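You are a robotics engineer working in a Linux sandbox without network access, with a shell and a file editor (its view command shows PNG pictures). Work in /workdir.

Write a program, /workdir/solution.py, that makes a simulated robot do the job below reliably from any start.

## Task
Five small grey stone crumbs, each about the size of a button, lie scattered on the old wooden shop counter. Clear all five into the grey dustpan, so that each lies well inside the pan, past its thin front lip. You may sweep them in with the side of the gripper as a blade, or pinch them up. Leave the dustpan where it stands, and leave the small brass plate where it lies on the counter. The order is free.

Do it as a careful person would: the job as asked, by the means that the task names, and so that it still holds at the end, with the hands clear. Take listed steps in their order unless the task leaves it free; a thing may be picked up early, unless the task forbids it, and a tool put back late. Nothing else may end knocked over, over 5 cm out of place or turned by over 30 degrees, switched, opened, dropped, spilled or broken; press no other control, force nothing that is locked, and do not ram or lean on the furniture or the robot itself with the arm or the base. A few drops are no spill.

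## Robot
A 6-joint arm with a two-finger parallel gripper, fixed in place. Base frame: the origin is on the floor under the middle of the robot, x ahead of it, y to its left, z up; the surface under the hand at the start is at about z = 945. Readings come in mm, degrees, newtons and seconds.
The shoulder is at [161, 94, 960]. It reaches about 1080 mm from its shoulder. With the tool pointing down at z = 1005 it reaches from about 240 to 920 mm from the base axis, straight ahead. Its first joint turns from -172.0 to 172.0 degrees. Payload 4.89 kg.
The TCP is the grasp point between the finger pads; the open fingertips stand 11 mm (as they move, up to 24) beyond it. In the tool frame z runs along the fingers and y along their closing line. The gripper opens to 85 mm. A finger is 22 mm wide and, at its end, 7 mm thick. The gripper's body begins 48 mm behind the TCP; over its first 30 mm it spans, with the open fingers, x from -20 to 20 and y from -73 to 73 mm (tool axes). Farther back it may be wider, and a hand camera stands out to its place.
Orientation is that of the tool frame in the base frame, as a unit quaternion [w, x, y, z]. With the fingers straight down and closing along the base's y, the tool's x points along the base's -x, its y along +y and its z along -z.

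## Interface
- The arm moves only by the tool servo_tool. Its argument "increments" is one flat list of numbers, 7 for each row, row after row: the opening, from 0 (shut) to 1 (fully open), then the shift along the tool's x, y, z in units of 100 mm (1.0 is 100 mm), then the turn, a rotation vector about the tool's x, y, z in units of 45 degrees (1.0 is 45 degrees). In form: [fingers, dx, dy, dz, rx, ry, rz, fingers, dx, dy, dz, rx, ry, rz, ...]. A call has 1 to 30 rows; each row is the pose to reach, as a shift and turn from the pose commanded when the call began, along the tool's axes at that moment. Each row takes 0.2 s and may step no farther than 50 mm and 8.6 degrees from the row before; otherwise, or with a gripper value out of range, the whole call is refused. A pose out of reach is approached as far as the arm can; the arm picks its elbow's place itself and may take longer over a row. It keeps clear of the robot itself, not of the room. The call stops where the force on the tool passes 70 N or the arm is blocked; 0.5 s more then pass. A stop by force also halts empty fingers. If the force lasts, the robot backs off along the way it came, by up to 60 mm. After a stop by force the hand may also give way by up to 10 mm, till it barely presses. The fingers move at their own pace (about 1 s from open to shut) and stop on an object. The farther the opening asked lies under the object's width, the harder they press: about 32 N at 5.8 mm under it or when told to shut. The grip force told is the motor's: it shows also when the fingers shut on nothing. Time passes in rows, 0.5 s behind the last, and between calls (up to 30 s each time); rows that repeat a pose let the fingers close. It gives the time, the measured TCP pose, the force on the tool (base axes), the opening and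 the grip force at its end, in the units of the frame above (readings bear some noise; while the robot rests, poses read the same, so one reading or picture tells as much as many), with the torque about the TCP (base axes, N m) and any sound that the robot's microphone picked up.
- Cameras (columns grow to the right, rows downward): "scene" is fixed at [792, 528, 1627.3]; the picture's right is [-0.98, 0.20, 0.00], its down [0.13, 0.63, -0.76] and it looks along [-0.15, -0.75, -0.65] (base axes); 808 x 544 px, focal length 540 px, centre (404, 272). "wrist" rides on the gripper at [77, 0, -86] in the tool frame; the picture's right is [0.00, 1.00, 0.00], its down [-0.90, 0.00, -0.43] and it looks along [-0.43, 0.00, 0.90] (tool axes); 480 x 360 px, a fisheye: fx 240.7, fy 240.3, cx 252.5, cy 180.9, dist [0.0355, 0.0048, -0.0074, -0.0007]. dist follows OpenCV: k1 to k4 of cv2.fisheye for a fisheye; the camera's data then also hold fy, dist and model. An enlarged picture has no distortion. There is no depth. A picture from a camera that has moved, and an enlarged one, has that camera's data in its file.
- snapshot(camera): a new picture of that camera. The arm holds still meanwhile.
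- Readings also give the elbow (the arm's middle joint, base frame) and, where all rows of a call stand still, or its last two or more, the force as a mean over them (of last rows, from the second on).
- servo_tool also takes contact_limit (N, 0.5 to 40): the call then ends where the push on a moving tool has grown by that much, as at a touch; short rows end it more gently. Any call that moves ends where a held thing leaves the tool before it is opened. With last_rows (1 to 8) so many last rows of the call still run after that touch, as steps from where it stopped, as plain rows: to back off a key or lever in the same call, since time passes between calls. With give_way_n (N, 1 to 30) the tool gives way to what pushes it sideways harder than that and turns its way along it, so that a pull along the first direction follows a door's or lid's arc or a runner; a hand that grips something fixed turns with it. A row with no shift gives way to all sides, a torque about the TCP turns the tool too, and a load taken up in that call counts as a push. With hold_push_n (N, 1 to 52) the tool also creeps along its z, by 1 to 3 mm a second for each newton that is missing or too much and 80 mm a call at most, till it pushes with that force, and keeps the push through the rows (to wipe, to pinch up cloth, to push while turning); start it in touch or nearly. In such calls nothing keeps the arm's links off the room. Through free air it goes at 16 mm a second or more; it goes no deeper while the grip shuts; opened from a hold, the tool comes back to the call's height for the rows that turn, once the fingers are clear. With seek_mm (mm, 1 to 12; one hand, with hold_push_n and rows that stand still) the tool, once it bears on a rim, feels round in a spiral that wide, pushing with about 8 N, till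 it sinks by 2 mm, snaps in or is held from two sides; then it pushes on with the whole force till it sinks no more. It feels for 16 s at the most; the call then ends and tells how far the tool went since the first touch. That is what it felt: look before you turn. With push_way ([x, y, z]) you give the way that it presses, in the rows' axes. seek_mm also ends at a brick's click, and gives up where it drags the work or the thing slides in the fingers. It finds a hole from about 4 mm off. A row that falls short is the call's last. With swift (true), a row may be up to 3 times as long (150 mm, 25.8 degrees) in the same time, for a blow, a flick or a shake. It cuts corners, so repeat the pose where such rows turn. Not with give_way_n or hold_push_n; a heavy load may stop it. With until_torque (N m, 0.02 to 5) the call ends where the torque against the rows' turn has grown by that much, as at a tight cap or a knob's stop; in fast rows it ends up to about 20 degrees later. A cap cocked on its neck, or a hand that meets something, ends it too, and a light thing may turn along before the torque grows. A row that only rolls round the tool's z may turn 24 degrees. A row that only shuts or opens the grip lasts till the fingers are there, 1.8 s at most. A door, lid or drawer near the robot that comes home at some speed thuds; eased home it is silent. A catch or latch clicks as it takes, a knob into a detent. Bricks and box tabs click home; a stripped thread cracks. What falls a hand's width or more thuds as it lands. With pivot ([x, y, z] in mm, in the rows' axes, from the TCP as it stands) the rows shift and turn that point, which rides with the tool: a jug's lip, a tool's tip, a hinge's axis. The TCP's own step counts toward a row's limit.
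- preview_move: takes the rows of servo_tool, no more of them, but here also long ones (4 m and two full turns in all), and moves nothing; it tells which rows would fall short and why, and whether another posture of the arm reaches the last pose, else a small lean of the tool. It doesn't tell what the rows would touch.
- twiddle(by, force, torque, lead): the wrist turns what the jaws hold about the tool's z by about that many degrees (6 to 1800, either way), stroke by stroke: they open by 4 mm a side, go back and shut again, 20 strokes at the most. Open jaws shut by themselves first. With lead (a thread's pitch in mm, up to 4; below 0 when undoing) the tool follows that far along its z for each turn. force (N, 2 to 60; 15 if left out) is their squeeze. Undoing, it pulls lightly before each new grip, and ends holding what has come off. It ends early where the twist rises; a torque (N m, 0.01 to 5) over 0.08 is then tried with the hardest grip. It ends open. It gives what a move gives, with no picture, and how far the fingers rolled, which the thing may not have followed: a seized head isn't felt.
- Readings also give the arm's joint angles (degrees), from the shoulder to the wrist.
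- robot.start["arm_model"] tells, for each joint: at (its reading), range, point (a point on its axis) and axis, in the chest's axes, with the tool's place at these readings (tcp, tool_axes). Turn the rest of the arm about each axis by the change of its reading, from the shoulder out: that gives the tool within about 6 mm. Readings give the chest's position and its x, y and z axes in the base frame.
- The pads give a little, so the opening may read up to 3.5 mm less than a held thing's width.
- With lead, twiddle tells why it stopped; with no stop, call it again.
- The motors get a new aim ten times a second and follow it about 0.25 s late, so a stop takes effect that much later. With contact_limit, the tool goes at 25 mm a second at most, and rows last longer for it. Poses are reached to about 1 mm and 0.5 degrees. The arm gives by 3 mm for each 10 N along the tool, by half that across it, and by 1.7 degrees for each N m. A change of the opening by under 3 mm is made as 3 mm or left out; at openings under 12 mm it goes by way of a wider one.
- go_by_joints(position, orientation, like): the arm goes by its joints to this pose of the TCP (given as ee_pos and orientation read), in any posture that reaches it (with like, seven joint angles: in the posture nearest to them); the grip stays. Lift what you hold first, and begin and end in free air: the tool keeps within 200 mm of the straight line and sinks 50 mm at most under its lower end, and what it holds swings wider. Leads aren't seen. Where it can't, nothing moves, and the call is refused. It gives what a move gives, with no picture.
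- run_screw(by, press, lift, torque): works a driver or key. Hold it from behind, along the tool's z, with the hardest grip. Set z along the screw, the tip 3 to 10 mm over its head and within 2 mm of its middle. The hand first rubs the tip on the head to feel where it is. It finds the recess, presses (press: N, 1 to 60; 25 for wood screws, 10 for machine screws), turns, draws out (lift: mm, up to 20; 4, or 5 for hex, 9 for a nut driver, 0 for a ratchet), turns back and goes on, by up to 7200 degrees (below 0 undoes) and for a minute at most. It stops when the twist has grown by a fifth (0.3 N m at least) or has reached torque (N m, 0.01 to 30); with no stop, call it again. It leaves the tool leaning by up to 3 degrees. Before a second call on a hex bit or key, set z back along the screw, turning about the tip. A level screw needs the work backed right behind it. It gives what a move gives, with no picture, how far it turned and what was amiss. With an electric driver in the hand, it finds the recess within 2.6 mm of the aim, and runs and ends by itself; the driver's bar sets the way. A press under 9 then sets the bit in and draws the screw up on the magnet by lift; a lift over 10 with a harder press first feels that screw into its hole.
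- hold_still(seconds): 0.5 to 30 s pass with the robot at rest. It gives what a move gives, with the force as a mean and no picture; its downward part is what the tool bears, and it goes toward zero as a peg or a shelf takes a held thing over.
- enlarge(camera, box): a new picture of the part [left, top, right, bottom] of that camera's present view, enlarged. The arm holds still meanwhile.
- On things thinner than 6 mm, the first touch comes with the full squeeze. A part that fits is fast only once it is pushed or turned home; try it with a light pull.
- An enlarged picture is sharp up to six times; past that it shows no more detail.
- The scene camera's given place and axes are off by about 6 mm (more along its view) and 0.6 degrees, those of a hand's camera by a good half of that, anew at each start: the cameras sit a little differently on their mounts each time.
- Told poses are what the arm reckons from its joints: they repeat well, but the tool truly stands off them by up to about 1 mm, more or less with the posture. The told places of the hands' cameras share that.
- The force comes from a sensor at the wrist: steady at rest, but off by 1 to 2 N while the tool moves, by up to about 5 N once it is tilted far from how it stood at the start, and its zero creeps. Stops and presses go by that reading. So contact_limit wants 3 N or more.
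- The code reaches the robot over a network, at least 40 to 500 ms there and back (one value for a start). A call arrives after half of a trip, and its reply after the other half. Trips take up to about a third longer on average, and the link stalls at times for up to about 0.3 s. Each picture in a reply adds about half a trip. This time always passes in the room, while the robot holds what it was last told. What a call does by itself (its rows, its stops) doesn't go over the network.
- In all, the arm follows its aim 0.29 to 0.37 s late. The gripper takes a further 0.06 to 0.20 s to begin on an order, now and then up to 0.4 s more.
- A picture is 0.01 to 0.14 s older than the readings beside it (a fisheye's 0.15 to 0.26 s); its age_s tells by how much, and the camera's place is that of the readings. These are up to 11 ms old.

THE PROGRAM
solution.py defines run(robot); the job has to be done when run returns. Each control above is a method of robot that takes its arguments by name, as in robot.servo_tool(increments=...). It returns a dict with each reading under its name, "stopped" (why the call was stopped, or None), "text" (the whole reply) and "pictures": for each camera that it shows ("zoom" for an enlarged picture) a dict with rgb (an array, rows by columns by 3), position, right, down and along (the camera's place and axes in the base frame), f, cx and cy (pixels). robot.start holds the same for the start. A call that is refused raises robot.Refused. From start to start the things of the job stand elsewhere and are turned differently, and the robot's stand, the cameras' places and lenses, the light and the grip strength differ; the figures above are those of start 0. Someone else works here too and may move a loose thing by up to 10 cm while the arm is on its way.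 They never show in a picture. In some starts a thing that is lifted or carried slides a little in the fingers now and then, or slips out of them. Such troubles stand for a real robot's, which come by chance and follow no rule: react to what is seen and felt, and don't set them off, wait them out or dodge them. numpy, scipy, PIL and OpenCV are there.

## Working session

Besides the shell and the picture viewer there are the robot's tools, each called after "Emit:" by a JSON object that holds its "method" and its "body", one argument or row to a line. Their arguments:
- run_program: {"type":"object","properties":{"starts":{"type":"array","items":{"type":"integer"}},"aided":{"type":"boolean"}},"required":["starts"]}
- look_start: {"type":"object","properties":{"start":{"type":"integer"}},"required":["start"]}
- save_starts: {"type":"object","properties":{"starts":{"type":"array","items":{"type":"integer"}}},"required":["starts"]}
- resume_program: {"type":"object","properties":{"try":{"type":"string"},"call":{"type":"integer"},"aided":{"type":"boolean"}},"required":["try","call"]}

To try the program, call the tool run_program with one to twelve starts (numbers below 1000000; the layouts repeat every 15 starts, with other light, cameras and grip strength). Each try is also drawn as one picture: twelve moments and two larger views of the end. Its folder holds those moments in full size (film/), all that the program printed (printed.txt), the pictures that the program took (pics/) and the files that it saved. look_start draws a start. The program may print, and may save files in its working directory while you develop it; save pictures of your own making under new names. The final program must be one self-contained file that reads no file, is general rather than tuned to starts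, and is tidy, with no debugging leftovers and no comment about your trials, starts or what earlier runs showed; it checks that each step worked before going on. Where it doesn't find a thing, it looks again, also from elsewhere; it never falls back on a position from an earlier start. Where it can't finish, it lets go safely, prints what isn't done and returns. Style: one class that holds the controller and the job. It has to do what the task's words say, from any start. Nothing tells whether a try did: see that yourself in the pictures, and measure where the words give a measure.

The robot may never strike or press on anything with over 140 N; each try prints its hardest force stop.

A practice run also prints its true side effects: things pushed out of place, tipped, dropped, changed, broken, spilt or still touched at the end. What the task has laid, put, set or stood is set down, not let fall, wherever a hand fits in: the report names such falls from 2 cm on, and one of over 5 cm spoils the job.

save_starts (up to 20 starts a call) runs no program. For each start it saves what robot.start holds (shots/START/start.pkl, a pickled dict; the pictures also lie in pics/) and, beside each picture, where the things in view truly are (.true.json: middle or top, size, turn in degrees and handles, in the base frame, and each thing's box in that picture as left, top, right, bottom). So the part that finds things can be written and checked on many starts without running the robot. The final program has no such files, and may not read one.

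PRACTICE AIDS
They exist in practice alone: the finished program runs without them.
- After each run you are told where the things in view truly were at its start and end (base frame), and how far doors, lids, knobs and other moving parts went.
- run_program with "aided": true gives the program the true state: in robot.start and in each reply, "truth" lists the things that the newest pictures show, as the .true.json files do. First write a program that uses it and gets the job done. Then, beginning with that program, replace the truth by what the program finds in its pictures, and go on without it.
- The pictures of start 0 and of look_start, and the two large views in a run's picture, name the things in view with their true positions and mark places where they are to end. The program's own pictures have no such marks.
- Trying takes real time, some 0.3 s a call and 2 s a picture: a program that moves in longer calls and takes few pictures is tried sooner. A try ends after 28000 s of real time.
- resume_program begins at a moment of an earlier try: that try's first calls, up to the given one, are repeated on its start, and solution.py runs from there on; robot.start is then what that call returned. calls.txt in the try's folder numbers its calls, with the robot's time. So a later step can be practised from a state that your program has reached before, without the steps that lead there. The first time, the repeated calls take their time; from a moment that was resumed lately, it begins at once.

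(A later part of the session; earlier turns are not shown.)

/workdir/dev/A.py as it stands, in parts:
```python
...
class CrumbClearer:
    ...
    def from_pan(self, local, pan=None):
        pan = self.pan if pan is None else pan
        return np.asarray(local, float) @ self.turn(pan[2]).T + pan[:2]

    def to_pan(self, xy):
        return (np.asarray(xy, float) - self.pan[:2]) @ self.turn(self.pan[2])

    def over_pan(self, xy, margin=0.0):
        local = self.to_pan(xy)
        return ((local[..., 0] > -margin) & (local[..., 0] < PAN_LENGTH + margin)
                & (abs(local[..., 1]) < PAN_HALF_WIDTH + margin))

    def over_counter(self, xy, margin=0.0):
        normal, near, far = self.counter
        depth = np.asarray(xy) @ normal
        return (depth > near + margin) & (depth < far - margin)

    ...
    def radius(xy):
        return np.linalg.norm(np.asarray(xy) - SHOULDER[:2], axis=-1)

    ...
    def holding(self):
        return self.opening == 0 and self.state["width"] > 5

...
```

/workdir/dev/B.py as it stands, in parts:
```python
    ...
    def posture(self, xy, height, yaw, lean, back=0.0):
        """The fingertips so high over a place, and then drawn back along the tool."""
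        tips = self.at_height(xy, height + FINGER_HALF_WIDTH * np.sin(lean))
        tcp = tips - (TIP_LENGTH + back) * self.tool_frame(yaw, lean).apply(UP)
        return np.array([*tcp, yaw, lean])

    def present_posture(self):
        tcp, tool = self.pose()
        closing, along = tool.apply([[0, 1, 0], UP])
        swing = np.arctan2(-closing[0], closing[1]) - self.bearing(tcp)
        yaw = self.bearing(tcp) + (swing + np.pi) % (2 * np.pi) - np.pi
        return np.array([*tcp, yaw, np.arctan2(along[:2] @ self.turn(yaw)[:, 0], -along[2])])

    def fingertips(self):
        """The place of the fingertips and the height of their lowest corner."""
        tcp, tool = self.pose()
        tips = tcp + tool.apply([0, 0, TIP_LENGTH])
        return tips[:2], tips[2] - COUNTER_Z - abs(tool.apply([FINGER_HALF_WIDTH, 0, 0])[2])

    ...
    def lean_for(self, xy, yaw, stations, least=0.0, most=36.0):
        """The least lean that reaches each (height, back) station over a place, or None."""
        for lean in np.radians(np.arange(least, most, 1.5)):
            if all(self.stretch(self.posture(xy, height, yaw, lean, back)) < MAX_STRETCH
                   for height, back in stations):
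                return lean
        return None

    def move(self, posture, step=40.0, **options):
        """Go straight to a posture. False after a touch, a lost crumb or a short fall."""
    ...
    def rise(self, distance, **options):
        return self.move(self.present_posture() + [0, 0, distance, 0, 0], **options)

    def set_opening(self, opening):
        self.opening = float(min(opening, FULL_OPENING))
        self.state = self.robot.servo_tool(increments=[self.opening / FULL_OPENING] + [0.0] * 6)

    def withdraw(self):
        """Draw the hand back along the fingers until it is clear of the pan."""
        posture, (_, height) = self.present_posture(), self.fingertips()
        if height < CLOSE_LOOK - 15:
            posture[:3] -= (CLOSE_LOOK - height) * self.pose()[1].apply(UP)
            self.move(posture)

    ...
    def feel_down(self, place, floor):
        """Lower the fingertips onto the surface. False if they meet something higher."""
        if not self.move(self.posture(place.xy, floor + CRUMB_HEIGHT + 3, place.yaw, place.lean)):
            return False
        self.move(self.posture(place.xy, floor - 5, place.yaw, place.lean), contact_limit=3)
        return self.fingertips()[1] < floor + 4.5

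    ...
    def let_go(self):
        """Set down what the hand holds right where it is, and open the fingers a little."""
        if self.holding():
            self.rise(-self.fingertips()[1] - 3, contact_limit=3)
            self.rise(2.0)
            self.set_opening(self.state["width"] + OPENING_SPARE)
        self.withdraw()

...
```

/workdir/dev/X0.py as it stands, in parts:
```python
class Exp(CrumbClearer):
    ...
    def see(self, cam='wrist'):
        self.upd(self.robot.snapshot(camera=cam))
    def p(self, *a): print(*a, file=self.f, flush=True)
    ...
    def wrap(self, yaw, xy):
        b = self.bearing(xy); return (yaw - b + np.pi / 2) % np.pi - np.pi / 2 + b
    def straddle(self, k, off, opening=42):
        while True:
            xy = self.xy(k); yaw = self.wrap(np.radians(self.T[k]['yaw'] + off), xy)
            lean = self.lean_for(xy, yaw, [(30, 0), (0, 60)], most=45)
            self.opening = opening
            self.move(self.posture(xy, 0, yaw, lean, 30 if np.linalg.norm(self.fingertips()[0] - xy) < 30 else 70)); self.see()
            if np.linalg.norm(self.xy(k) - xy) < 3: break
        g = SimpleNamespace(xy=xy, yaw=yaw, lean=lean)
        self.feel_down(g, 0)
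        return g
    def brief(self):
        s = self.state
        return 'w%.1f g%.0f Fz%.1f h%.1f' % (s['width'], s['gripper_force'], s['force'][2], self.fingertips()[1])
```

```bash
cd /workdir; cat runs/012*/log.txt | cut -c1-200
```

```text
29 10 slide
   shut h0 -1.8 w17.9 g30 Fz9.0 h1.3 F [-2.2, 0.6, 9.0] crumb [581.  64.] 950.0 2 tips [581.  64.] pan [0. 0.] 97.0
    stop stopped in row 3: the force on the tool passed its limit at 70 N (the readings are from after the stop); the commanded pose is now the measured one [574.  63.]
   slid w0.0 g24 Fz9.7 h9.1 F [-3.2, -1.2, 9.7] crumb [576.  62.] 950.0 0 tips [574.  63.] pan [0. 0.] 97.0
    stop stopped in row 1: the force on the tool changed by as much as was asked; the commanded pose now lies on the row's line, as far along as the tool got [610.  61.]
   behind h0 0.4 w9.9 g0 Fz0.0 h2.6 F [0.2, 0.3, 0.0] crumb [576.  62.] 950.0 0 tips [610.  63.] pan [0. 0.] 97.0
   edge w10.3 g1 Fz5.8 h5.2 F [-0.5, 4.1, 5.8] crumb [211.  59.] 950.0 0 tips [229.  62.] pan [-13.  -4.] 99.0
   lip w10.3 g1 Fz3.9 h6.8 F [-0.8, 3.4, 3.9] crumb [164.  61.] 951.0 6 tips [181.  63.] pan [-41. -15.] 104.0
   in w9.9 g0 Fz4.0 h6.7 F [-0.3, 2.5, 4.0] crumb [69. 59.] 956.0 10 tips [94. 62.] pan [-90.  -4.] 100.0
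   end w9.9 g0 Fz-0.4 h85.4 F [0.6, 0.1, -0.4] crumb [68. 59.] 956.0 10 tips [103.  62.] pan [-90.  -4.] 100.0
30 -45 slide
   shut h0 -1.8 w20.5 g30 Fz13.6 h5.6 F [-0.4, 1.6, 13.6] crumb [ 288. -187.] 950.0 0 tips [ 289. -187.] pan [-90.  -4.] 100.0
    stop stopped in row 4: the held thing left the tool; the commanded pose is now the measured one [ 282. -159.]
   slid w0.0 g23 Fz0.2 h8.4 F [-0.1, -0.3, 0.2] crumb [ 288. -179.] 950.0 0 tips [ 282. -159.] pan [-90.  -4.] 100.0
    stop stopped in row 1: the force on the tool changed by as much as was asked; the commanded pose now lies on the row's line, as far along as the tool got [ 322. -179.]
   behind h0 0.3 w9.9 g0 Fz0.1 h2.2 F [-0.1, 0.5, 0.1] crumb [ 288. -179.] 950.0 0 tips [ 322. -179.] pan [-90.  -4.] 100.0
   edge w9.9 g0 Fz0.3 h2.7 F [0.0, 0.5, 0.3] crumb [ 206. -181.] 950.0 0 tips [ 229. -180.] pan [-90.  -4.] 100.0
   lip w9.9 g0 Fz0.8 h7.3 F [0.1, 0.0, 0.8] crumb [ 170. -178.] 950.0 0 tips [ 182. -180.] pan [-90.  -4.] 100.0
   in w9.9 g1 Fz5.7 h9.5 F [-0.1, 2.9, 5.7] crumb [ 102. -175.] 950.0 0 tips [  96. -179.] pan [-90.  -4.] 100.0
   end w9.9 g0 Fz0.2 h75.5 F [-0.2, -0.2, 0.2] crumb [ 103. -175.] 950.0 0 tips [ 133. -179.] pan [-90.  -4.] 100.0
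27 45 fork
   shut h0 -1.9 w18.9 g29 Fz10.2 h3.3 F [0.3, 1.5, 10.2] crumb [326. -76.] 949.0 1 tips [326. -76.] pan [-90.  -4.] 100.0
    stop stopped in row 2: the force on the tool passed its limit at 70 N (the readings are from after the stop); the commanded pose is now the measured one [325. -74.]
   slid w0.0 g24 Fz3.5 h8.1 F [-2.2, 1.1, 3.5] crumb [327. -74.] 949.0 0 tips [325. -74.] pan [-90.  -4.] 100.0
    stop stopped in row 1: the force on the tool changed by as much as was asked; the commanded pose now lies on the row's line, as far along as the tool got [364. -72.]
   behind h0 0.4 w9.9 g0 Fz-0.2 h2.2 F [0.1, -0.2, -0.2] crumb [329. -72.] 949.0 0 tips [363. -71.] pan [-90.  -4.] 100.0
   edge w9.9 g0 Fz0.9 h2.7 F [0.1, 0.6, 0.9] crumb [211. -71.] 949.0 0 tips [228. -72.] pan [-90.  -4.] 100.0
   lip w9.9 g0 Fz0.1 h6.7 F [-0.1, 0.3, 0.1] crumb [164. -70.] 949.0 0 tips [182. -72.] pan [-90.  -4.] 100.0
   in w9.9 g0 Fz2.7 h6.7 F [0.4, 2.1, 2.7] crumb [138. -72.] 949.0 0 tips [ 95. -71.] pan [-94.  -3.] 99.0
   end w9.9 g0 Fz-0.1 h85.2 F [0.1, 0.0, -0.1] crumb [138. -72.] 949.0 0 tips [103. -72.] pan [-94.  -3.] 99.0
24 45 fork
   shut h0 -2.0 w18.4 g30 Fz6.1 h1.0 F [-0.3, 1.1, 6.1] crumb [463. -45.] 950.0 1 tips [464. -45.] pan [-94.  -3.] 99.0
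    stop stopped in row 4: the force on the tool passed its limit at 70 N (the readings are from after the stop); the commanded pose is now the measured one [445. -44.]
   slid w0.0 g22 Fz2.6 h8.5 F [-0.6, 0.4, 2.6] crumb [447. -46.] 949.0 0 tips [445. -44.] pan [-94.  -3.] 99.0
    stop stopped in row 1: the force on the tool changed by as much as was asked; the commanded pose now lies on the row's line, as far along as the tool got [482. -45.]
   behind h0 0.3 w9.9 g0 Fz-0.3 h2.1 F [0.5, -0.2, -0.3] crumb [448. -46.] 950.0 0 tips [483. -46.] pan [-94.  -3.] 99.0
   edge w9.9 g0 Fz0.6 h2.5 F [0.1, 0.5, 0.6] crumb [209. -49.] 950.0 0 tips [228. -46.] pan [-94.  -3.] 99.0
   lip w9.9 g1 Fz2.8 h8.1 F [-0.5, 1.5, 2.8] crumb [172. -50.] 950.0 0 tips [181. -46.] pan [-94.  -3.] 99.0
   in w9.9 g0 Fz0.0 h6.5 F [-0.3, 0.8, 0.0] crumb [165. -50.] 950.0 0 tips [ 95. -46.] pan [-96.  -1.] 99.0
   end w9.9 g0 Fz-0.3 h85.0 F [0.3, 0.5, -0.3] crumb [165. -50.] 950.0 0 tips [103. -46.] pan [-96.  -1.] 99.0
32 22 fork
   shut h0 -1.9 w19.6 g29 Fz7.2 h1.0 F [0.2, 0.8, 7.2] crumb [409. 237.] 950.0 0 tips [410. 237.] pan [-96.  -1.] 99.0
    stop stopped in row 3: the force on the tool passed its limit at 70 N (the readings are from after the stop); the commanded pose is now the measured one [399. 224.]
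   slid w0.0 g20 Fz5.0 h10.0 F [-0.1, -0.2, 5.0] crumb [402. 229.] 950.0 0 tips [399. 224.] pan [-96.  -1.] 99.0
    stop stopped in row 1: the force on the tool changed by as much as was asked; the commanded pose now lies on the row's line, as far along as the tool got [436. 229.]
   behind h0 0.4 w9.9 g0 Fz0.0 h2.2 F [0.2, 0.1, 0.0] crumb [402. 229.] 950.0 0 tips [435. 229.] pan [-96.  -1.] 99.0
   edge w9.9 g0 Fz-0.1 h3.4 F [0.0, 0.7, -0.1] crumb [207. 226.] 950.0 0 tips [228. 228.] pan [-96.  -1.] 99.0
   lip w9.9 g0 Fz0.2 h6.2 F [0.1, 0.9, 0.2] crumb [161. 226.] 950.0 0 tips [181. 229.] pan [-96.  -1.] 99.0
   in w9.9 g0 Fz0.2 h7.6 F [0.1, 0.3, 0.2] crumb [ 76. 225.] 950.0 0 tips [ 95. 228.] pan [-96.  -1.] 99.0
   end w9.9 g0 Fz0.0 h83.8 F [-0.2, 0.0, 0.0] crumb [ 76. 225.] 950.0 0 tips [102. 230.] pan [-96.  -1.] 99.0
```

```bash
cd /workdir; cat > dev/X1.py <<'E'
    def squeeze(self, asked, mode):
        def go(o):
            self.set_opening(max(o, 0)); s = self.state
            return s['width'], s['gripper_force']
        if mode == 'F': return go(0)
        w, f = go(asked)
        for _ in range(6):
            if f > 2.5 or asked < 9: break
            asked = min(asked, w) - 3.1
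            w, f = go(asked)
        if mode == 'M' and f < 13: go(w - 3.2)
        if mode == 'L' and f > 12:
            self.set_opening(w + 3.5); w, f = go(w - 0.5)
    def probe(self):
        yaw = self.wrap(self.pan[2] + np.pi / 2, self.from_pan([190, 0])); self.opening = 0
        for x in (235, 219, 216, 213, 210, 205, 198, 191, 184, 177, 170, 163, 156, 149, 142, 130, 100):
            xy = self.from_pan([x, 0])
            if x == 235: self.move(self.posture(xy, 80, yaw, 0))
            self.move(self.posture(xy, 12, yaw, 0)); self.move(self.posture(xy, -5, yaw, 0), step=2, contact_limit=3)
            self.p('probe', x, self.brief()); self.move(self.posture(xy, 12, yaw, 0))
        self.rise(70)
    def run(self):
        rng = np.random.default_rng(int(abs(self.home[0] * 100 + self.home[1] * 7)))
        if self.radius(self.from_pan([235, 0])) < 640: self.probe()
        for k in (29, 24, 27, 30, 32):
            if self.radius(self.xy(k)) > 835: continue
            for off in np.roll(np.arange(-90, 90, 15), rng.integers(12)):
                mode = 'LMF'[rng.integers(3)]
                t = self.T[k]['size']; a = np.radians(off); est = np.hypot(t[0] * np.sin(a), t[1] * np.cos(a))
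                g = self.straddle(k, off, est + 14); tilt = self.T[k]['tilt']
                self.squeeze(est + 1.5 if mode == 'L' else est - 3, mode)
                a = self.brief()
                self.rise(28); self.rise(3); b = self.brief()
                up = self.state['gripper_force'] > 1.5 and self.state['width'] > 5
                self.p('R', k, off, mode, tilt, 'UP' if up else '--', a, b)
                if up:
                    self.rise(-15); self.rise(-20, contact_limit=3); self.set_opening(est + 12); self.rise(25)
            self.rise(50)

def run(robot):
    Exp(robot).run()
E
python3 - <<'E'
s=open('/workdir/dev/X0.py').read()
s=s.replace("""            if np.linalg.norm(self.xy(k) - xy) < 3: break
""","""            dyaw = (np.radians(self.T[k]['yaw'] + off) - yaw + np.pi / 2) % np.pi - np.pi / 2
            if np.linalg.norm(self.xy(k) - xy) < 8 and abs(dyaw) < 0.6:
                xy = self.xy(k); yaw += dyaw; break
""")
open('/workdir/dev/X0.py','w').write(s)
E
cat dev/A.py dev/B.py dev/X0.py dev/X1.py > solution.py
```

```text
(no output)
```

Emit:
{"method": "run_program", "body": {
  "starts": [3,5,6,9,12,13,14,8],
  "aided": true
}}

```text
start 3: the program ran to its end; ended at 674 s after 609 calls; force stops 0; side effects: none; picture: runs/013_start3/film.png
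truly, at the start (base frame, mm): screed lump middle [573.0, -171.0, 949.0], turned 22.0 degrees; dustpan middle [495.0, -417.0, 977.0], turned -50.0 degrees; screed lump middle [724.0, -260.0, 950.0], turned 162.0 degrees; screed lump middle [618.0, -14.0, 950.0], turned -108.0 degrees; screed lump middle [727.0, -126.0, 950.0], turned -136.0 degrees; screed lump middle [790.0, -188.0, 950.0], turned 82.0 degrees; brass hanger plate middle [354.0, -226.0, 946.0], turned 135.0 degrees
truly, at the end (base frame, mm): screed lump middle [572.0, -160.0, 949.0], turned 76.0 degrees; dustpan middle [495.0, -417.0, 977.0], turned -50.0 degrees; screed lump middle [731.0, -261.0, 950.0], turned 147.0 degrees; screed lump middle [612.0, -21.0, 950.0], turned -92.0 degrees; screed lump middle [708.0, -167.0, 950.0], turned -143.0 degrees; screed lump middle [782.0, -191.0, 950.0], turned 110.0 degrees; brass hanger plate middle [354.0, -226.0, 946.0], turned 135.0 degrees

start 5: the program ran to its end; ended at 829 s after 593 calls; force stops 0; side effects: none; picture: runs/013_start5/film.png
truly, at the start (base frame, mm): screed lump middle [403.0, -374.0, 949.0], turned -21.0 degrees; dustpan middle [305.0, -774.0, 977.0], turned 61.0 degrees; screed lump middle [734.0, -129.0, 950.0], turned -101.0 degrees; screed lump middle [529.0, -260.0, 950.0], turned -127.0 degrees; screed lump middle [555.0, -427.0, 950.0], turned -8.0 degrees; screed lump middle [688.0, -530.0, 950.0], turned -149.0 degrees; brass hanger plate middle [339.0, -396.0, 946.0], turned 135.0 degrees
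truly, at the end (base frame, mm): screed lump middle [416.0, -373.0, 949.0], turned -2.0 degrees; dustpan middle [305.0, -774.0, 977.0], turned 61.0 degrees; screed lump middle [733.0, -118.0, 950.0], turned -180.0 degrees; screed lump middle [532.0, -265.0, 950.0], turned -91.0 degrees; screed lump middle [539.0, -419.0, 950.0], turned -43.0 degrees; screed lump middle [692.0, -533.0, 950.0], turned -178.0 degrees; brass hanger plate middle [339.0, -396.0, 946.0], turned 135.0 degrees

start 6: the program ran to its end; ended at 894 s after 656 calls; force stops 1, the hardest at 70 N; side effects: none; picture: runs/013_start6/film.png
truly, at the start (base frame, mm): screed lump middle [674.0, -7.0, 949.0], turned 89.0 degrees; dustpan middle [407.0, -531.0, 977.0], turned -120.0 degrees; screed lump middle [536.0, -32.0, 950.0], turned 81.0 degrees; screed lump middle [551.0, 39.0, 950.0], turned 174.0 degrees; screed lump middle [763.0, -150.0, 950.0], turned 137.0 degrees; screed lump middle [524.0, -225.0, 950.0], turned -63.0 degrees
truly, at the end (base frame, mm): screed lump middle [672.0, -2.0, 949.0], turned 116.0 degrees; dustpan middle [407.0, -531.0, 977.0], turned -120.0 degrees; screed lump middle [548.0, -46.0, 950.0], turned 52.0 degrees; screed lump middle [543.0, 39.0, 950.0], turned 169.0 degrees; screed lump middle [765.0, -108.0, 949.0], turned -170.0 degrees; screed lump middle [524.0, -222.0, 950.0], turned -81.0 degrees; brass hanger plate middle [314.0, -187.0, 946.0], turned 135.0 degrees

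start 9: the program ran to its end; ended at 869 s after 614 calls; force stops 0; side effects: none; picture: runs/013_start9/film.png
truly, at the start (base frame, mm): screed lump middle [543.0, -318.0, 949.0], turned -69.0 degrees; dustpan middle [609.0, -590.0, 977.0], turned 39.0 degrees; screed lump middle [733.0, -192.0, 950.0], turned -92.0 degrees; screed lump middle [453.0, -130.0, 950.0], turned -75.0 degrees; screed lump middle [619.0, -223.0, 950.0], turned -167.0 degrees; screed lump middle [731.0, -353.0, 950.0], turned 87.0 degrees; brass hanger plate middle [390.0, -274.0, 946.0], turned 135.0 degrees
truly, at the end (base frame, mm): screed lump middle [548.0, -328.0, 949.0], turned -67.0 degrees; dustpan middle [609.0, -590.0, 977.0], turned 39.0 degrees; screed lump middle [698.0, -209.0, 949.0], turned 19.0 degrees; screed lump middle [471.0, -142.0, 950.0], turned -37.0 degrees; screed lump middle [632.0, -203.0, 950.0], turned -176.0 degrees; screed lump middle [731.0, -349.0, 950.0], turned 81.0 degrees; brass hanger plate middle [390.0, -274.0, 946.0], turned 135.0 degrees

start 12: the program ran to its end; ended at 749 s after 615 calls; force stops 0; side effects: none; picture: runs/013_start12/film.png
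truly, at the start (base frame, mm): screed lump middle [639.0, 16.0, 949.0], turned 104.0 degrees; dustpan middle [764.0, -457.0, 977.0], turned -151.0 degrees; screed lump middle [717.0, -112.0, 950.0], turned -62.0 degrees; screed lump middle [593.0, 35.0, 950.0], turned -122.0 degrees; screed lump middle [806.0, 149.0, 950.0], turned -140.0 degrees; screed lump middle [725.0, -174.0, 950.0], turned -54.0 degrees; brass hanger plate middle [547.0, -118.0, 946.0], turned 135.0 degrees
truly, at the end (base frame, mm): screed lump middle [644.0, 17.0, 949.0], turned 117.0 degrees; dustpan middle [764.0, -457.0, 977.0], turned -151.0 degrees; screed lump middle [718.0, -100.0, 950.0], turned -137.0 degrees; screed lump middle [602.0, 29.0, 950.0], turned -114.0 degrees; screed lump middle [818.0, 141.0, 950.0], turned -166.0 degrees; screed lump middle [782.0, -229.0, 950.0], turned -49.0 degrees; brass hanger plate middle [547.0, -118.0, 946.0], turned 135.0 degrees

start 13: the program ran to its end; ended at 771 s after 596 calls; force stops 0; side effects: none; picture: runs/013_start13/film.png
truly, at the start (base frame, mm): screed lump middle [599.0, -219.0, 949.0], turned -23.0 degrees; dustpan middle [450.0, -672.0, 977.0], turned 42.0 degrees; screed lump middle [430.0, -84.0, 950.0], turned -7.0 degrees; screed lump middle [148.0, -386.0, 950.0], turned -149.0 degrees; screed lump middle [539.0, -19.0, 950.0], turned 16.0 degrees; screed lump middle [644.0, -385.0, 950.0], turned 90.0 degrees; brass hanger plate middle [259.0, -335.0, 946.0], turned 135.0 degrees
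truly, at the end (base frame, mm): screed lump middle [597.0, -219.0, 949.0], turned -89.0 degrees; dustpan middle [450.0, -672.0, 977.0], turned 42.0 degrees; screed lump middle [472.0, -120.0, 950.0], turned -143.0 degrees; screed lump middle [143.0, -401.0, 950.0], turned -159.0 degrees; screed lump middle [549.0, -15.0, 950.0], turned -61.0 degrees; screed lump middle [634.0, -401.0, 950.0], turned 93.0 degrees; brass hanger plate middle [259.0, -335.0, 946.0], turned 135.0 degrees

start 14: the program ran to its end; ended at 966 s after 674 calls; force stops 0; side effects: none; picture: runs/013_start14/film.png
truly, at the start (base frame, mm): screed lump middle [622.0, -31.0, 949.0], turned -143.0 degrees; dustpan middle [502.0, -487.0, 977.0], turned 157.0 degrees; screed lump middle [439.0, -75.0, 950.0], turned 122.0 degrees; screed lump middle [570.0, 20.0, 950.0], turned 17.0 degrees; screed lump middle [849.0, 35.0, 950.0], turned 120.0 degrees; screed lump middle [683.0, -299.0, 950.0], turned 172.0 degrees; brass hanger plate middle [383.0, -211.0, 946.0], turned 135.0 degrees
truly, at the end (base frame, mm): screed lump middle [623.0, -42.0, 949.0], turned -109.0 degrees; dustpan middle [502.0, -487.0, 977.0], turned 157.0 degrees; screed lump middle [385.0, -116.0, 950.0], turned 105.0 degrees; screed lump middle [576.0, 37.0, 950.0], turned 29.0 degrees; screed lump middle [856.0, 16.0, 950.0], turned 138.0 degrees; screed lump middle [691.0, -298.0, 950.0], turned 178.0 degrees; brass hanger plate middle [383.0, -211.0, 946.0], turned 135.0 degrees

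start 8: the program ran to its end; ended at 625 s after 516 calls; force stops 0; side effects: none; picture: runs/013_start8/film.png
truly, at the start (base frame, mm): screed lump middle [554.0, -141.0, 949.0], turned 134.0 degrees; dustpan middle [596.0, -509.0, 977.0], turned 176.0 degrees; screed lump middle [644.0, -41.0, 950.0], turned -25.0 degrees; screed lump middle [602.0, -134.0, 950.0], turned 47.0 degrees; screed lump middle [748.0, -194.0, 950.0], turned 150.0 degrees; screed lump middle [839.0, -314.0, 950.0], turned -19.0 degrees; brass hanger plate middle [384.0, -186.0, 946.0], turned 135.0 degrees
truly, at the end (base frame, mm): screed lump middle [569.0, -136.0, 949.0], turned 140.0 degrees; dustpan middle [596.0, -509.0, 977.0], turned 176.0 degrees; screed lump middle [625.0, -53.0, 950.0], turned 4.0 degrees; screed lump middle [617.0, -125.0, 950.0], turned 72.0 degrees; screed lump middle [755.0, -196.0, 950.0], turned 13.0 degrees; screed lump middle [839.0, -314.0, 950.0], turned -19.0 degrees; brass hanger plate middle [384.0, -186.0, 946.0], turned 135.0 degrees
```

```bash
cd /workdir; for d in runs/013*; do grep probe $d/log.txt | awk '{printf "%s:%s ", $2,$6}'; echo; done; cat > dev/pm.py <<'E'
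import glob,sys,collections
D=collections.defaultdict(str); tot=collections.Counter()
for f in glob.glob(sys.argv[1]+'/log.txt'):
    for l in open(f):
        t=l.split()
        if t[0]!='R': continue
        k,off,mode,tilt,up=int(t[1]),int(t[2]),t[3],int(t[4]),t[5]=='UP'
        g=float(t[7][1:]); m='L' if g<12.5 else 'M' if g<23 else 'F'
        if g<1.5: m='0'
        if tilt>20: tot['flip',m,up]+=1; continue
        D[k,m,off]+='+' if up else '.'; tot[m,up]+=1
print('     ',''.join('%6d'%o for o in range(-90,90,15)))
for k in (24,27,29,30,32):
    for m in 'LMF': print(k,m,' ',''.join('%6s'%''.join(sorted(D[k,m,o])) for o in range(-90,90,15)))
print(tot)
E
python3 dev/pm.py 'runs/013*'
```

```text
235:h-0.1 219:h-0.1 216:h0.4 213:h0.6 210:h1.2 205:h2.0 198:h3.3 191:h4.5 184:h5.7 177:h6.8 170:h7.1 163:h4.3 156:h4.0 149:h3.9 142:h4.0 130:h3.7 100:h3.5 



235:h-1.1 219:h-1.1 216:h-0.5 213:h-0.2 210:h0.4 205:h1.4 198:h2.7 191:h3.7 184:h4.9 177:h5.7 170:h6.3 163:h3.2 156:h3.1 149:h3.0 142:h3.1 130:h3.0 100:h2.5 

         -90   -75   -60   -45   -30   -15     0    15    30    45    60    75
24 L      ...          ++   +++    ..   ++.           +     .    ++    ..   ...
24 M        .   ...     +    ++    ..   +.. ++++.    +.     .     .    ..    ..
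24 F       ..  ++..   +..    ++    ..     +    ++   +++     .  +...    ++    ..
27 L      ...   +..   +++     +     .     +           +    ..    ..            
27 M       ..     +        ++++  .... +++..  +++. +++++    ..   ... ...........
27 F       ..     +    +.   +++    +.     +  ++++    ++   ...   ...    ..     .
29 L       ..                 +    +.    +.   +..     .  ....     +     +    ..
29 M     ....  ....  ++++       .....  +...     .  ....   ...     .   ++.   ...
29 F       ..   ...   ++. ++...     .     .    ..    ..       +....  ++..     .
30 L      ...          ..     .     .     .   +++   +++     +  ++++           .
30 M        .     .   +++    ..  ....   +..   +++          ++     .   +++  +...
30 F      ...   +..    ++   ...           +     +    ++    +.    ++   +++      
32 L       ..     .     .          ..   ++.   ++.    +.   +++     +  +...     .
32 M     ....    ..     .  ++++  ....         ++.     .    +.    ++    ++  +...
32 F       .. .....  +++.   +++    ..   +++    +.    ++   +..    +.     +   ...
Counter({('M', False): 101, ('F', False): 75, ('F', True): 62, ('0', False): 60, ('L', False): 57, ('M', True): 57, ('L', True): 44, ('flip', 'F', True): 5, ('flip', 'M', True): 4, ('flip', 'L', True): 2, ('flip', '0', False): 1})
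```

```bash
cd /workdir; grep -n -i -B3 -A1 "70 N\|limit at" runs/013_start6/calls.txt | cut -c1-200 | head -12; head -3 runs/013_start6/calls.txt | cut -c1-200; grep " w0.0 g.* Fz[0-9][0-9]" runs/013_start6/log.txt | head -5
cat > dev/X1.py <<'E'
    def pan_now(self):
        t = self.T['dustpan']; y = np.radians(t['yaw'])
        return np.array([*(np.array(t['centre'][:2]) - 42 * np.array([np.cos(y), np.sin(y)])), y])
    def go(self, local, h, yaw, step, **kw):
        xy = self.from_pan(local); lean = self.lean_for(xy, yaw, [(10, 0)])
        return self.move(self.posture(xy, h, yaw, lean), step=step, **kw)
    def grab(self, k):
        for off in (-52, 60, 0, -45, 15):
            floor = 4.0 * self.over_pan(self.xy(k))
            self.withdraw(); xy = self.xy(k); yaw = self.wrap(np.radians(self.T[k]['yaw'] + off), xy); self.opening = 42
            self.move(self.posture(xy, 0, yaw, 0, 85)); self.see(); xy = self.xy(k)
            self.feel_down(SimpleNamespace(xy=xy, yaw=yaw, lean=0), floor)
            if floor: self.rise(1.0)
            self.set_opening(0); self.rise(70)
            ok = self.holding(); self.p('G', k, off, floor, ok)
            if ok: return True
            self.see()
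    def run(self):
        rng = np.random.default_rng(int(abs(self.home[0] * 100 + self.home[1] * 7)))
        self.pan = self.pan_now()
        ys = [y for y in (-70, -35, 0, 35, 70) if self.radius(self.from_pan([290, y])) < 830 and self.over_counter(self.from_pan([290, y]))]
        for rnd in range(2):
          for i, k in enumerate((29, 24, 27, 30, 32)):
            if self.radius(self.xy(k)) > 835 or not self.grab(k): continue
            y = ys[(i + rnd) % len(ys)]; yaw = self.wrap(self.pan[2] + rng.uniform(-1.5, 1.5), self.from_pan([245, y]))
            self.go([245, y], 70, yaw, 40); self.go([245, y], 15, yaw, 40)
            if not self.holding(): self.see('scene'); continue
            self.let_go(); self.see(); self.pan = self.pan_now()
            mode = 'abcd'[rng.integers(4)]
            c = self.to_pan(self.xy(k)); yaw = self.wrap(self.pan[2] + (np.pi / 2 if mode == 'd' else 0), self.xy(k))
            self.opening = 0 if mode == 'd' else 10; half = 7 if mode == 'd' else 11
            self.go(c + [34, 0], 30, yaw, 40); self.go(c + [34, 0], 6, yaw, 40)
            self.go(c + [34, 0], -6, yaw, 40, contact_limit=3); h0 = self.fingertips()[1]
            step = 36 if mode == 'b' else 8
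            self.go(c + [34, 0], h0 + 2, yaw, 40)
            if mode == 'b':
                self.go([165 + half, c[1]], h0 + 9, yaw, step)
            else:
                self.go([(232 if mode == 'c' else 214) + half, c[1]], h0 + 2, yaw, step)
                self.go([168 + half, c[1]], h0 + 9, yaw, step)
            self.see(); d1 = self.to_pan(self.T['dustpan']['centre'][:2]) - [42, 0]; c1 = self.to_pan(self.xy(k)); F = self.state['force']
            if np.linalg.norm(d1) < 8:
                self.go([135 + half, c[1]], h0 + 9, yaw, step); self.go([110 + half - 14 * i, c[1]], h0 + 6.5, yaw, step)
            self.withdraw(); self.see()
            self.p('S', k, mode, 'tilt', self.T[k]['tilt'], 'ridge', d1.round(), c1.round() - [0, c[1].round()], F, 'end', (self.to_pan(self.T['dustpan']['centre'][:2]) - [42, 0]).round(), self.to_pan(self.xy(k)).round() - [0, c[1].round()])
            self.pan = self.pan_now()

def run(robot):
    Exp(robot).run()
E
cat dev/A.py dev/B.py dev/X0.py dev/X1.py > solution.py
```

```text
1 2.8 s servo_tool
2 3.1 s snapshot
3 4.5 s servo_tool
```

Emit:
{"method": "run_program", "body": {
  "starts": [2,5,12,4,9],
  "aided": true
}}

```text
start 2: the program ran to its end; ended at 472 s after 305 calls; force stops 1, the hardest at 70 N; side effects: dustpan was pushed out of place; picture: runs/014_start2/film.png
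truly, at the start (base frame, mm): screed lump middle [721.0, -281.0, 949.0], turned 13.0 degrees; dustpan middle [681.0, -572.0, 977.0], turned 97.0 degrees; screed lump middle [552.0, -45.0, 950.0], turned 83.0 degrees; screed lump middle [401.0, -236.0, 950.0], turned -80.0 degrees; screed lump middle [674.0, -148.0, 950.0], turned 141.0 degrees; screed lump middle [836.0, -304.0, 950.0], turned 93.0 degrees
truly, at the end (base frame, mm): screed lump middle [657.0, -609.0, 954.0], turned -16.0 degrees; dustpan middle [634.0, -754.0, 977.0], turned 89.0 degrees; screed lump middle [373.0, -220.0, 950.0], turned 156.0 degrees; screed lump middle [634.0, -609.0, 955.0], turned 68.0 degrees; screed lump middle [597.0, -578.0, 951.0], turned -54.0 degrees; brass hanger plate middle [349.0, -315.0, 946.0], turned 135.0 degrees

start 5: the program ran to its end; ended at 503 s after 345 calls; force stops 1, the hardest at 70 N; side effects: dustpan was pushed out of place; picture: runs/014_start5/film.png
truly, at the start (base frame, mm): screed lump middle [403.0, -374.0, 949.0], turned -21.0 degrees; dustpan middle [305.0, -774.0, 977.0], turned 61.0 degrees; screed lump middle [734.0, -129.0, 950.0], turned -101.0 degrees; screed lump middle [529.0, -260.0, 950.0], turned -127.0 degrees; screed lump middle [555.0, -427.0, 950.0], turned -8.0 degrees; screed lump middle [688.0, -530.0, 950.0], turned -149.0 degrees; brass hanger plate middle [339.0, -396.0, 946.0], turned 135.0 degrees
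truly, at the end (base frame, mm): screed lump middle [217.0, -860.0, 949.0], turned 83.0 degrees; dustpan middle [186.0, -1067.0, 977.0], turned 74.0 degrees; screed lump middle [284.0, -871.0, 950.0], turned 77.0 degrees; screed lump middle [239.0, -674.0, 950.0], turned 6.0 degrees; screed lump middle [232.0, -903.0, 951.0], turned -31.0 degrees; screed lump middle [159.0, -911.0, 956.0], turned -135.0 degrees

start 12: the program ran to its end; ended at 426 s after 321 calls; force stops 2, the hardest at 70 N; side effects: dustpan was pushed out of place; picture: runs/014_start12/film.png
truly, at the start (base frame, mm): screed lump middle [639.0, 16.0, 949.0], turned 104.0 degrees; dustpan middle [764.0, -457.0, 977.0], turned -151.0 degrees; screed lump middle [717.0, -112.0, 950.0], turned -62.0 degrees; screed lump middle [593.0, 35.0, 950.0], turned -122.0 degrees; screed lump middle [806.0, 149.0, 950.0], turned -140.0 degrees; screed lump middle [725.0, -174.0, 950.0], turned -54.0 degrees; brass hanger plate middle [547.0, -118.0, 946.0], turned 135.0 degrees
truly, at the end (base frame, mm): screed lump middle [822.0, -452.0, 953.0], turned -91.0 degrees; dustpan middle [862.0, -387.0, 977.0], turned -145.0 degrees; screed lump middle [687.0, -114.0, 950.0], turned -94.0 degrees; screed lump middle [583.0, 50.0, 950.0], turned 130.0 degrees; screed lump middle [754.0, -466.0, 956.0], turned -126.0 degrees; screed lump middle [753.0, -552.0, 950.0], turned 119.0 degrees; brass hanger plate middle [547.0, -118.0, 946.0], turned 135.0 degrees

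start 4: the program ran to its end; ended at 245 s after 183 calls; force stops 0; side effects: dustpan was pushed out of place; picture: runs/014_start4/film.png
truly, at the start (base frame, mm): screed lump middle [700.0, -98.0, 949.0], turned -68.0 degrees; dustpan middle [667.0, -525.0, 977.0], turned 165.0 degrees; screed lump middle [835.0, -90.0, 950.0], turned 123.0 degrees; screed lump middle [443.0, -239.0, 950.0], turned -37.0 degrees; screed lump middle [847.0, 180.0, 950.0], turned 58.0 degrees; screed lump middle [808.0, -261.0, 950.0], turned -138.0 degrees; brass hanger plate middle [472.0, -193.0, 946.0], turned 135.0 degrees
truly, at the end (base frame, mm): screed lump middle [781.0, -579.0, 954.0], turned 27.0 degrees; dustpan middle [859.0, -526.0, 977.0], turned -177.0 degrees; screed lump middle [646.0, -511.0, 950.0], turned 41.0 degrees; screed lump middle [665.0, -599.0, 950.0], turned -44.0 degrees; screed lump middle [790.0, -561.0, 954.0], turned -35.0 degrees; screed lump middle [835.0, -569.0, 954.0], turned -153.0 degrees

start 9: the program ran to its end; ended at 352 s after 222 calls; force stops 0; side effects: dustpan was pushed out of place; picture: runs/014_start9/film.png
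truly, at the start (base frame, mm): screed lump middle [543.0, -318.0, 949.0], turned -69.0 degrees; dustpan middle [609.0, -590.0, 977.0], turned 39.0 degrees; screed lump middle [733.0, -192.0, 950.0], turned -92.0 degrees; screed lump middle [453.0, -130.0, 950.0], turned -75.0 degrees; screed lump middle [619.0, -223.0, 950.0], turned -167.0 degrees; screed lump middle [731.0, -353.0, 950.0], turned 87.0 degrees; brass hanger plate middle [390.0, -274.0, 946.0], turned 135.0 degrees
truly, at the end (base frame, mm): screed lump middle [514.0, -635.0, 954.0], turned 115.0 degrees; dustpan middle [548.0, -806.0, 977.0], turned 68.0 degrees; screed lump middle [516.0, -717.0, 954.0], turned -35.0 degrees; screed lump middle [468.0, -710.0, 953.0], turned 70.0 degrees; screed lump middle [585.0, -624.0, 950.0], turned -27.0 degrees; brass hanger plate middle [390.0, -274.0, 946.0], turned 135.0 degrees
```

```bash
cd /workdir; grep -h ^S runs/014*/log.txt | sort -k3,3 -k2,2 | cut -c1-130; grep -h ^G runs/014*/log.txt | awk '{print $4,$5}' | sort | uniq -c
```

```text
S 24 a tilt 0 ridge [-54.  13.] [161.  -5.] [0.2, 1.2, -0.1] end [-54.  13.] [163.  -5.]
S 24 a tilt 10 ridge [-12.   0.] [162.   1.] [-1.0, -0.2, 1.6] end [-12.   0.] [162.   1.]
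S 24 a tilt 10 ridge [-36.   2.] [167.   2.] [0.6, 1.6, 1.1] end [-36.   2.] [167.   2.]
S 24 a tilt 6 ridge [-42.   9.] [170.   2.] [-1.6, 0.2, 1.8] end [-42.   9.] [170.   2.]
S 27 a tilt 0 ridge [-41.  -9.] [184.  -1.] [0.3, 0.2, 0.2] end [-41.  -9.] [184.  -1.]
S 27 a tilt 6 ridge [-41. -44.] [166.   4.] [-0.6, -0.4, 1.4] end [-41. -44.] [166.   4.]
S 30 a tilt 0 ridge [-27. -10.] [193.   4.] [-0.9, -0.6, 1.1] end [-27. -10.] [193.   4.]
S 30 a tilt 0 ridge [-4. -4.] [155.  -4.] [-0.5, -0.4, 1.8] end [-6. -4.] [59.  0.]
S 30 a tilt 0 ridge [-50. -12.] [173.   3.] [-0.3, -0.3, 0.3] end [-50. -12.] [173.   3.]
S 30 a tilt 3 ridge [-52. -11.] [164.   0.] [0.3, 0.6, 2.8] end [-52. -11.] [164.   0.]
S 24 b tilt 10 ridge [-24.   6.] [160.  -6.] [-1.1, -1.0, 2.3] end [-24.   6.] [160.  -6.]
S 27 b tilt 0 ridge [-4. -0.] [158.  15.] [0.1, -0.1, 0.3] end [-4. -0.] [104.  27.]
S 27 b tilt 0 ridge [-4. -5.] [151.   8.] [0.3, 0.1, -0.4] end [ -9. -12.] [112.   7.]
S 27 b tilt 4 ridge [-56.   1.] [162.   0.] [0.4, 0.8, 1.7] end [-56.   1.] [162.   0.]
S 29 b tilt 0 ridge [-4. -1.] [157.   3.] [0.4, 0.6, -0.3] end [-7. -1.] [103.  -2.]
S 29 b tilt 9 ridge [-11.  -1.] [155.  -2.] [0.6, -0.1, -1.0] end [-11.  -1.] [153.  -6.]
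S 30 b tilt 10 ridge [-20.  -8.] [159.  -1.] [-0.4, 1.4, 1.3] end [-20.  -8.] [159.  -1.]
S 24 c tilt 10 ridge [-23.  -1.] [161.   4.] [-0.3, 1.2, 0.6] end [-23.  -1.] [161.   4.]
S 24 c tilt 3 ridge [-37.   7.] [179.   5.] [0.2, 0.5, 0.7] end [-37.   7.] [179.   5.]
S 27 c tilt 0 ridge [-38.   1.] [184.  -1.] [-0.3, 0.9, 0.2] end [-38.   1.] [184.  -1.]
S 27 c tilt 0 ridge [-53. -12.] [169.  -2.] [1.1, 0.3, -1.0] end [-53. -12.] [169.  -2.]
S 30 c tilt 0 ridge [-58. -15.] [160.   4.] [1.0, 1.5, -0.3] end [-58. -15.] [161.   4.]
S 30 c tilt 5 ridge [-47.  43.] [171.   7.] [-0.4, 5.3, 5.0] end [-47.  43.] [171.   7.]
S 32 c tilt 0 ridge [-37. -19.] [174.   2.] [-1.6, -0.1, 3.3] end [-37. -19.] [174.   2.]
S 32 c tilt 0 ridge [-6. -1.] [158.   1.] [0.9, 0.8, -0.7] end [-11.  -2.] [46. -1.]
S 24 d tilt 0 ridge [-4. -2.] [160.  16.] [-0.2, 0.6, -0.2] end [-4. -2.] [152.  20.]
S 24 d tilt 10 ridge [-14.  -6.] [162.   3.] [1.0, 0.8, -0.6] end [-14.  -6.] [162.   3.]
S 27 d tilt 10 ridge [-18.  -9.] [160.   3.] [0.7, 0.7, -0.2] end [-18.  -9.] [160.   3.]
S 29 d tilt 0 ridge [-0.  0.] [242.   0.] [-0.1, 0.2, -0.1] end [-0.  0.] [242.   0.]
S 29 d tilt 10 ridge [-40.  11.] [159.   7.] [-0.6, 0.6, 0.8] end [-40.  11.] [158.   7.]
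S 29 d tilt 6 ridge [-45.  13.] [160.  -8.] [-0.6, -0.2, 0.4] end [-45.  13.] [160.  -8.]
S 30 d tilt 10 ridge [-29. -13.] [159.   3.] [0.9, 1.4, 0.4] end [-29. -13.] [159.   3.]
S 32 d tilt 0 ridge [-51. -16.] [161.   5.] [0.5, 0.2, 0.7] end [-51. -16.] [161.   5.]
     70 0.0 False
     32 0.0 True
      7 4.0 False
      3 4.0 True
```

```bash
cd /workdir; for d in runs/014*; do grep ^G $d/log.txt | awk '{printf "%s:%s%s%s ", $2,$3,($4>0?"p":""),($5=="True"?"+":"")}'; echo; done; grep -h -v "servo_tool$\|snapshot$" runs/014*/calls.txt runs/013_start6/calls.txt | head; ls runs/013_start6; grep -n "h[1-9][0-9]\?\.[0-9] w" runs/013_start6/log.txt | head -20
```

```text
29:-52 29:60 29:0 29:-45 29:15 24:-52 24:60 24:0+ 27:-52 27:60 27:0+ 30:-52+ 32:-52 32:60 32:0 32:-45 32:15 29:-52 29:60 29:0 29:-45 29:15 24:-52p 24:60p 24:0p+ 30:-52+ 32:-52 32:60 32:0 32:-45 32:15 
29:-52 29:60 29:0 29:-45 29:15 24:-52 24:60 24:0+ 27:-52 27:60 27:0+ 30:-52+ 32:-52 32:60 32:0 32:-45 32:15 29:-52 29:60 29:0 29:-45 29:15 24:-52 24:60 24:0+ 30:-52+ 32:-52 32:60 32:0 32:-45 32:15 
29:-52+ 24:-52+ 27:-52+ 30:-52+ 32:-52+ 29:-52+ 24:-52+ 27:-52+ 
29:-52 29:60 29:0 29:-45 29:15 24:-52 24:60 24:0+ 27:-52 27:60 27:0+ 30:-52+ 32:-52 32:60 32:0+ 29:-52 29:60 29:0 29:-45+ 24:-52 24:60 24:0+ 27:-52 27:60 27:0+ 30:-52+ 32:-52 32:60 32:0+ 
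29:-52+ 24:-52+ 27:-52+ 30:-52+ 32:-52+ 29:-52p+ 24:-52p 24:60p 24:0p 24:-45p 24:15p 27:-52+ 30:-52p+ 
calls.txt
film
film.png
log.txt
pics
printed.txt
solution.py
1:R 29 -60 F 0 UP w19.9 g37 Fz6.8 h1.3 w19.9 g36 Fz-0.7 h29.3
12:R 29 -75 F 0 -- w21.7 g37 Fz11.5 h2.7 w0.0 g29 Fz-0.1 h29.5
26:R 27 60 L 0 -- w21.7 g0 Fz0.2 h2.3 w21.7 g0 Fz0.1 h32.7
28:R 27 -90 F 0 -- w20.3 g37 Fz11.1 h3.3 w0.0 g30 Fz0.1 h28.9
32:R 27 -30 F 0 UP w18.9 g36 Fz5.0 h1.3 w18.9 g37 Fz-0.4 h30.2
35:R 27 15 F 0 UP w17.1 g37 Fz4.7 h1.2 w17.1 g37 Fz0.2 h30.4
36:R 27 30 L 0 -- w20.6 g16 Fz5.2 h1.0 w19.9 g0 Fz0.2 h31.8
40:R 30 -90 F 0 -- w25.5 g36 Fz7.6 h1.5 w0.0 g30 Fz0.1 h29.0
44:R 30 -30 L 0 -- w27.3 g0 Fz0.6 h1.0 w27.3 g0 Fz-0.4 h29.6
45:R 30 -15 F 0 UP w24.5 g37 Fz7.0 h1.8 w20.3 g37 Fz0.0 h29.7
49:R 32 15 F 0 UP w18.9 g37 Fz5.8 h1.1 w17.5 g37 Fz0.0 h30.1
53:R 32 75 M 0 -- w25.2 g25 Fz10.3 h1.2 w25.2 g0 Fz0.3 h32.1
54:R 32 -90 F 0 -- w24.5 g37 Fz13.0 h3.1 w0.0 g30 Fz2.0 h10.5
58:R 32 -30 F 0 -- w22.0 g37 Fz9.0 h2.3 w0.0 g30 Fz0.4 h29.2
```

```bash
cd /workdir; cat > dev/pm2.py <<'E'
import glob,sys,collections,numpy as np
for f in sorted(glob.glob(sys.argv[1]+'/log.txt')):
    D=collections.defaultdict(list); G=[]; row=collections.defaultdict(dict)
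    for l in open(f):
        t=l.split()
        if t[0]!='R': continue
        k,off,mode,tilt,up=int(t[1]),int(t[2]),t[3],int(t[4]),t[5]=='UP'
        g=float(t[7][1:]); m='L' if g<12.5 else 'M' if g<23 else 'F'
        if mode=='F': G.append(g)
        if g<1.5: m='0'
        D[m].append(up); row[k][off]=(m if up else m.lower() if m!='0' else '.') if tilt<20 else '^'
    print(f[9:16],'g%.0f'%np.median(G),{m:'%d/%d'%(sum(v),len(v)) for m,v in sorted(D.items())},' '.join(''.join(row[k].get(o,' ') for o in range(-90,90,15)) for k in (24,27,29,30,32)))
E
python3 dev/pm2.py 'runs/013*'
```

```text
start12 g37 {'0': '0/12', 'F': '6/19', 'L': '5/12', 'M': '5/17'} lfLLlLF..flf m..MfmFMflmm lmf.fll.mfmm f.Fmm.LF.F.. mfmMfFf.fLMM
start13 g41 {'0': '0/7', 'F': '3/15', 'L': '5/16', 'M': '8/22'} mmfFlLMF.Lll ..fLmMMFflmm fmMflmfmlffl lflfm.M.fmMm mf.MmLl.LMlm
start14 g34 {'0': '0/9', 'F': '8/15', 'L': '10/18', 'M': '5/18'} fFLLfmMFmLml m.LMlmFMffm. lf.FmmLlmLF. lfMm.lLL.LFm mfFMl.F.L.lm
start3/ g23 {'0': '0/5', 'F': '14/20', 'L': '4/12', 'M': '12/23'} lFFMmMmMfFFf llLMm.MMlfmm mfM.mM.m.FF. lFlflMMLMLFm flFFmFLFFMFm
start5/ g24 {'0': '0/8', 'F': '6/19', 'L': '8/18', 'M': '6/15'} lmMLm.FL.f.m llLF.FFLlffm m.Mfmflfl.Lf f.MfmmFLMLF. lffMmlMlffLl
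start6/ g37 {'0': '0/7', 'F': '14/21', 'L': '8/11', 'M': '12/21'} ^^^^^m^^^^^^ fL.MFLFFmm.m mfFLLLmmlfMm f.Ml.FM.FFMl fmFFfLMFM.Mf
start8/ g37 {'0': '0/6', 'F': '5/14', 'L': '0/6', 'M': '4/22'} .mfMflMFlmml fF.FmMmMmmmm fmFfm.fflmfm              mml.lFmmm..f
start9/ g30 {'0': '0/7', 'F': '11/19', 'L': '6/10', 'M': '9/24'} ff.F.FMm.fFm lMFFmMMM.mff mmMFmm^mmfMl mmF.mmLFLLMM lf.Fm.LLLFlf
```

```bash
cd /workdir; cat > dev/X1.py <<'E'
    def squeeze(self, asked, mode):
        tr = []
        def go(o):
            self.set_opening(max(o, 0)); s = self.state
            tr.append('%.1f>%.1f/%.0f' % (o, s['width'], s['gripper_force']))
            return s['width'], s['gripper_force']
        if mode == 'F':
            go(0); return tr
        w, f = go(asked)
        for _ in range(4):
            if f > 12 or w < 12: break
            asked = min(asked - 3.1, w - 2.5) if f < 2.5 else w - 3.2
            w, f = go(asked)
        if mode == 'L' and f > 12:
            under = 0.5
            for _ in range(4):
                self.set_opening(w + 3.5); w1, f = go(w - under)
                if 2 <= f <= 11: break
                under += 0.3 if f < 2 else -0.4
        return tr
    def run(self):
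        rng = np.random.default_rng(int(abs(self.home[0] * 100 + self.home[1] * 7)))
        for k in (29, 32, 27, 24, 30):
            if self.radius(self.xy(k)) > 835: continue
            trials = list(product((-55, -40, 0, 45, 60) if k in (29, 32) else (-50, 0, 55), 'LMF'))
            for i in rng.permutation(len(trials)):
                off, mode = trials[i]
                t = self.T[k]['size']; a = np.radians(off); est = np.hypot(t[0] * np.sin(a), t[1] * np.cos(a))
                g = self.straddle(k, off, est + 12); tilt = self.T[k]['tilt']
                tr = self.squeeze(est - 4, mode)
                a = self.brief()
                self.rise(26); self.move(self.present_posture() + [-30, 0, 0, 0, 0], step=4); b = self.brief()
                up = self.state['gripper_force'] > 1.5 and self.state['width'] > 5
                self.p('R', k, off, mode, tilt, 'UP' if up else '--', a, b, *tr)
                self.move(self.present_posture() + [30, 0, 0, 0, 0])
                if up:
                    self.rise(-15); self.rise(-20, contact_limit=3); self.set_opening(est + 12); self.rise(25)
            self.rise(50)

def run(robot):
    Exp(robot).run()
E
cat dev/A.py dev/B.py dev/X0.py dev/X1.py > solution.py
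```

```text
(no output)
```

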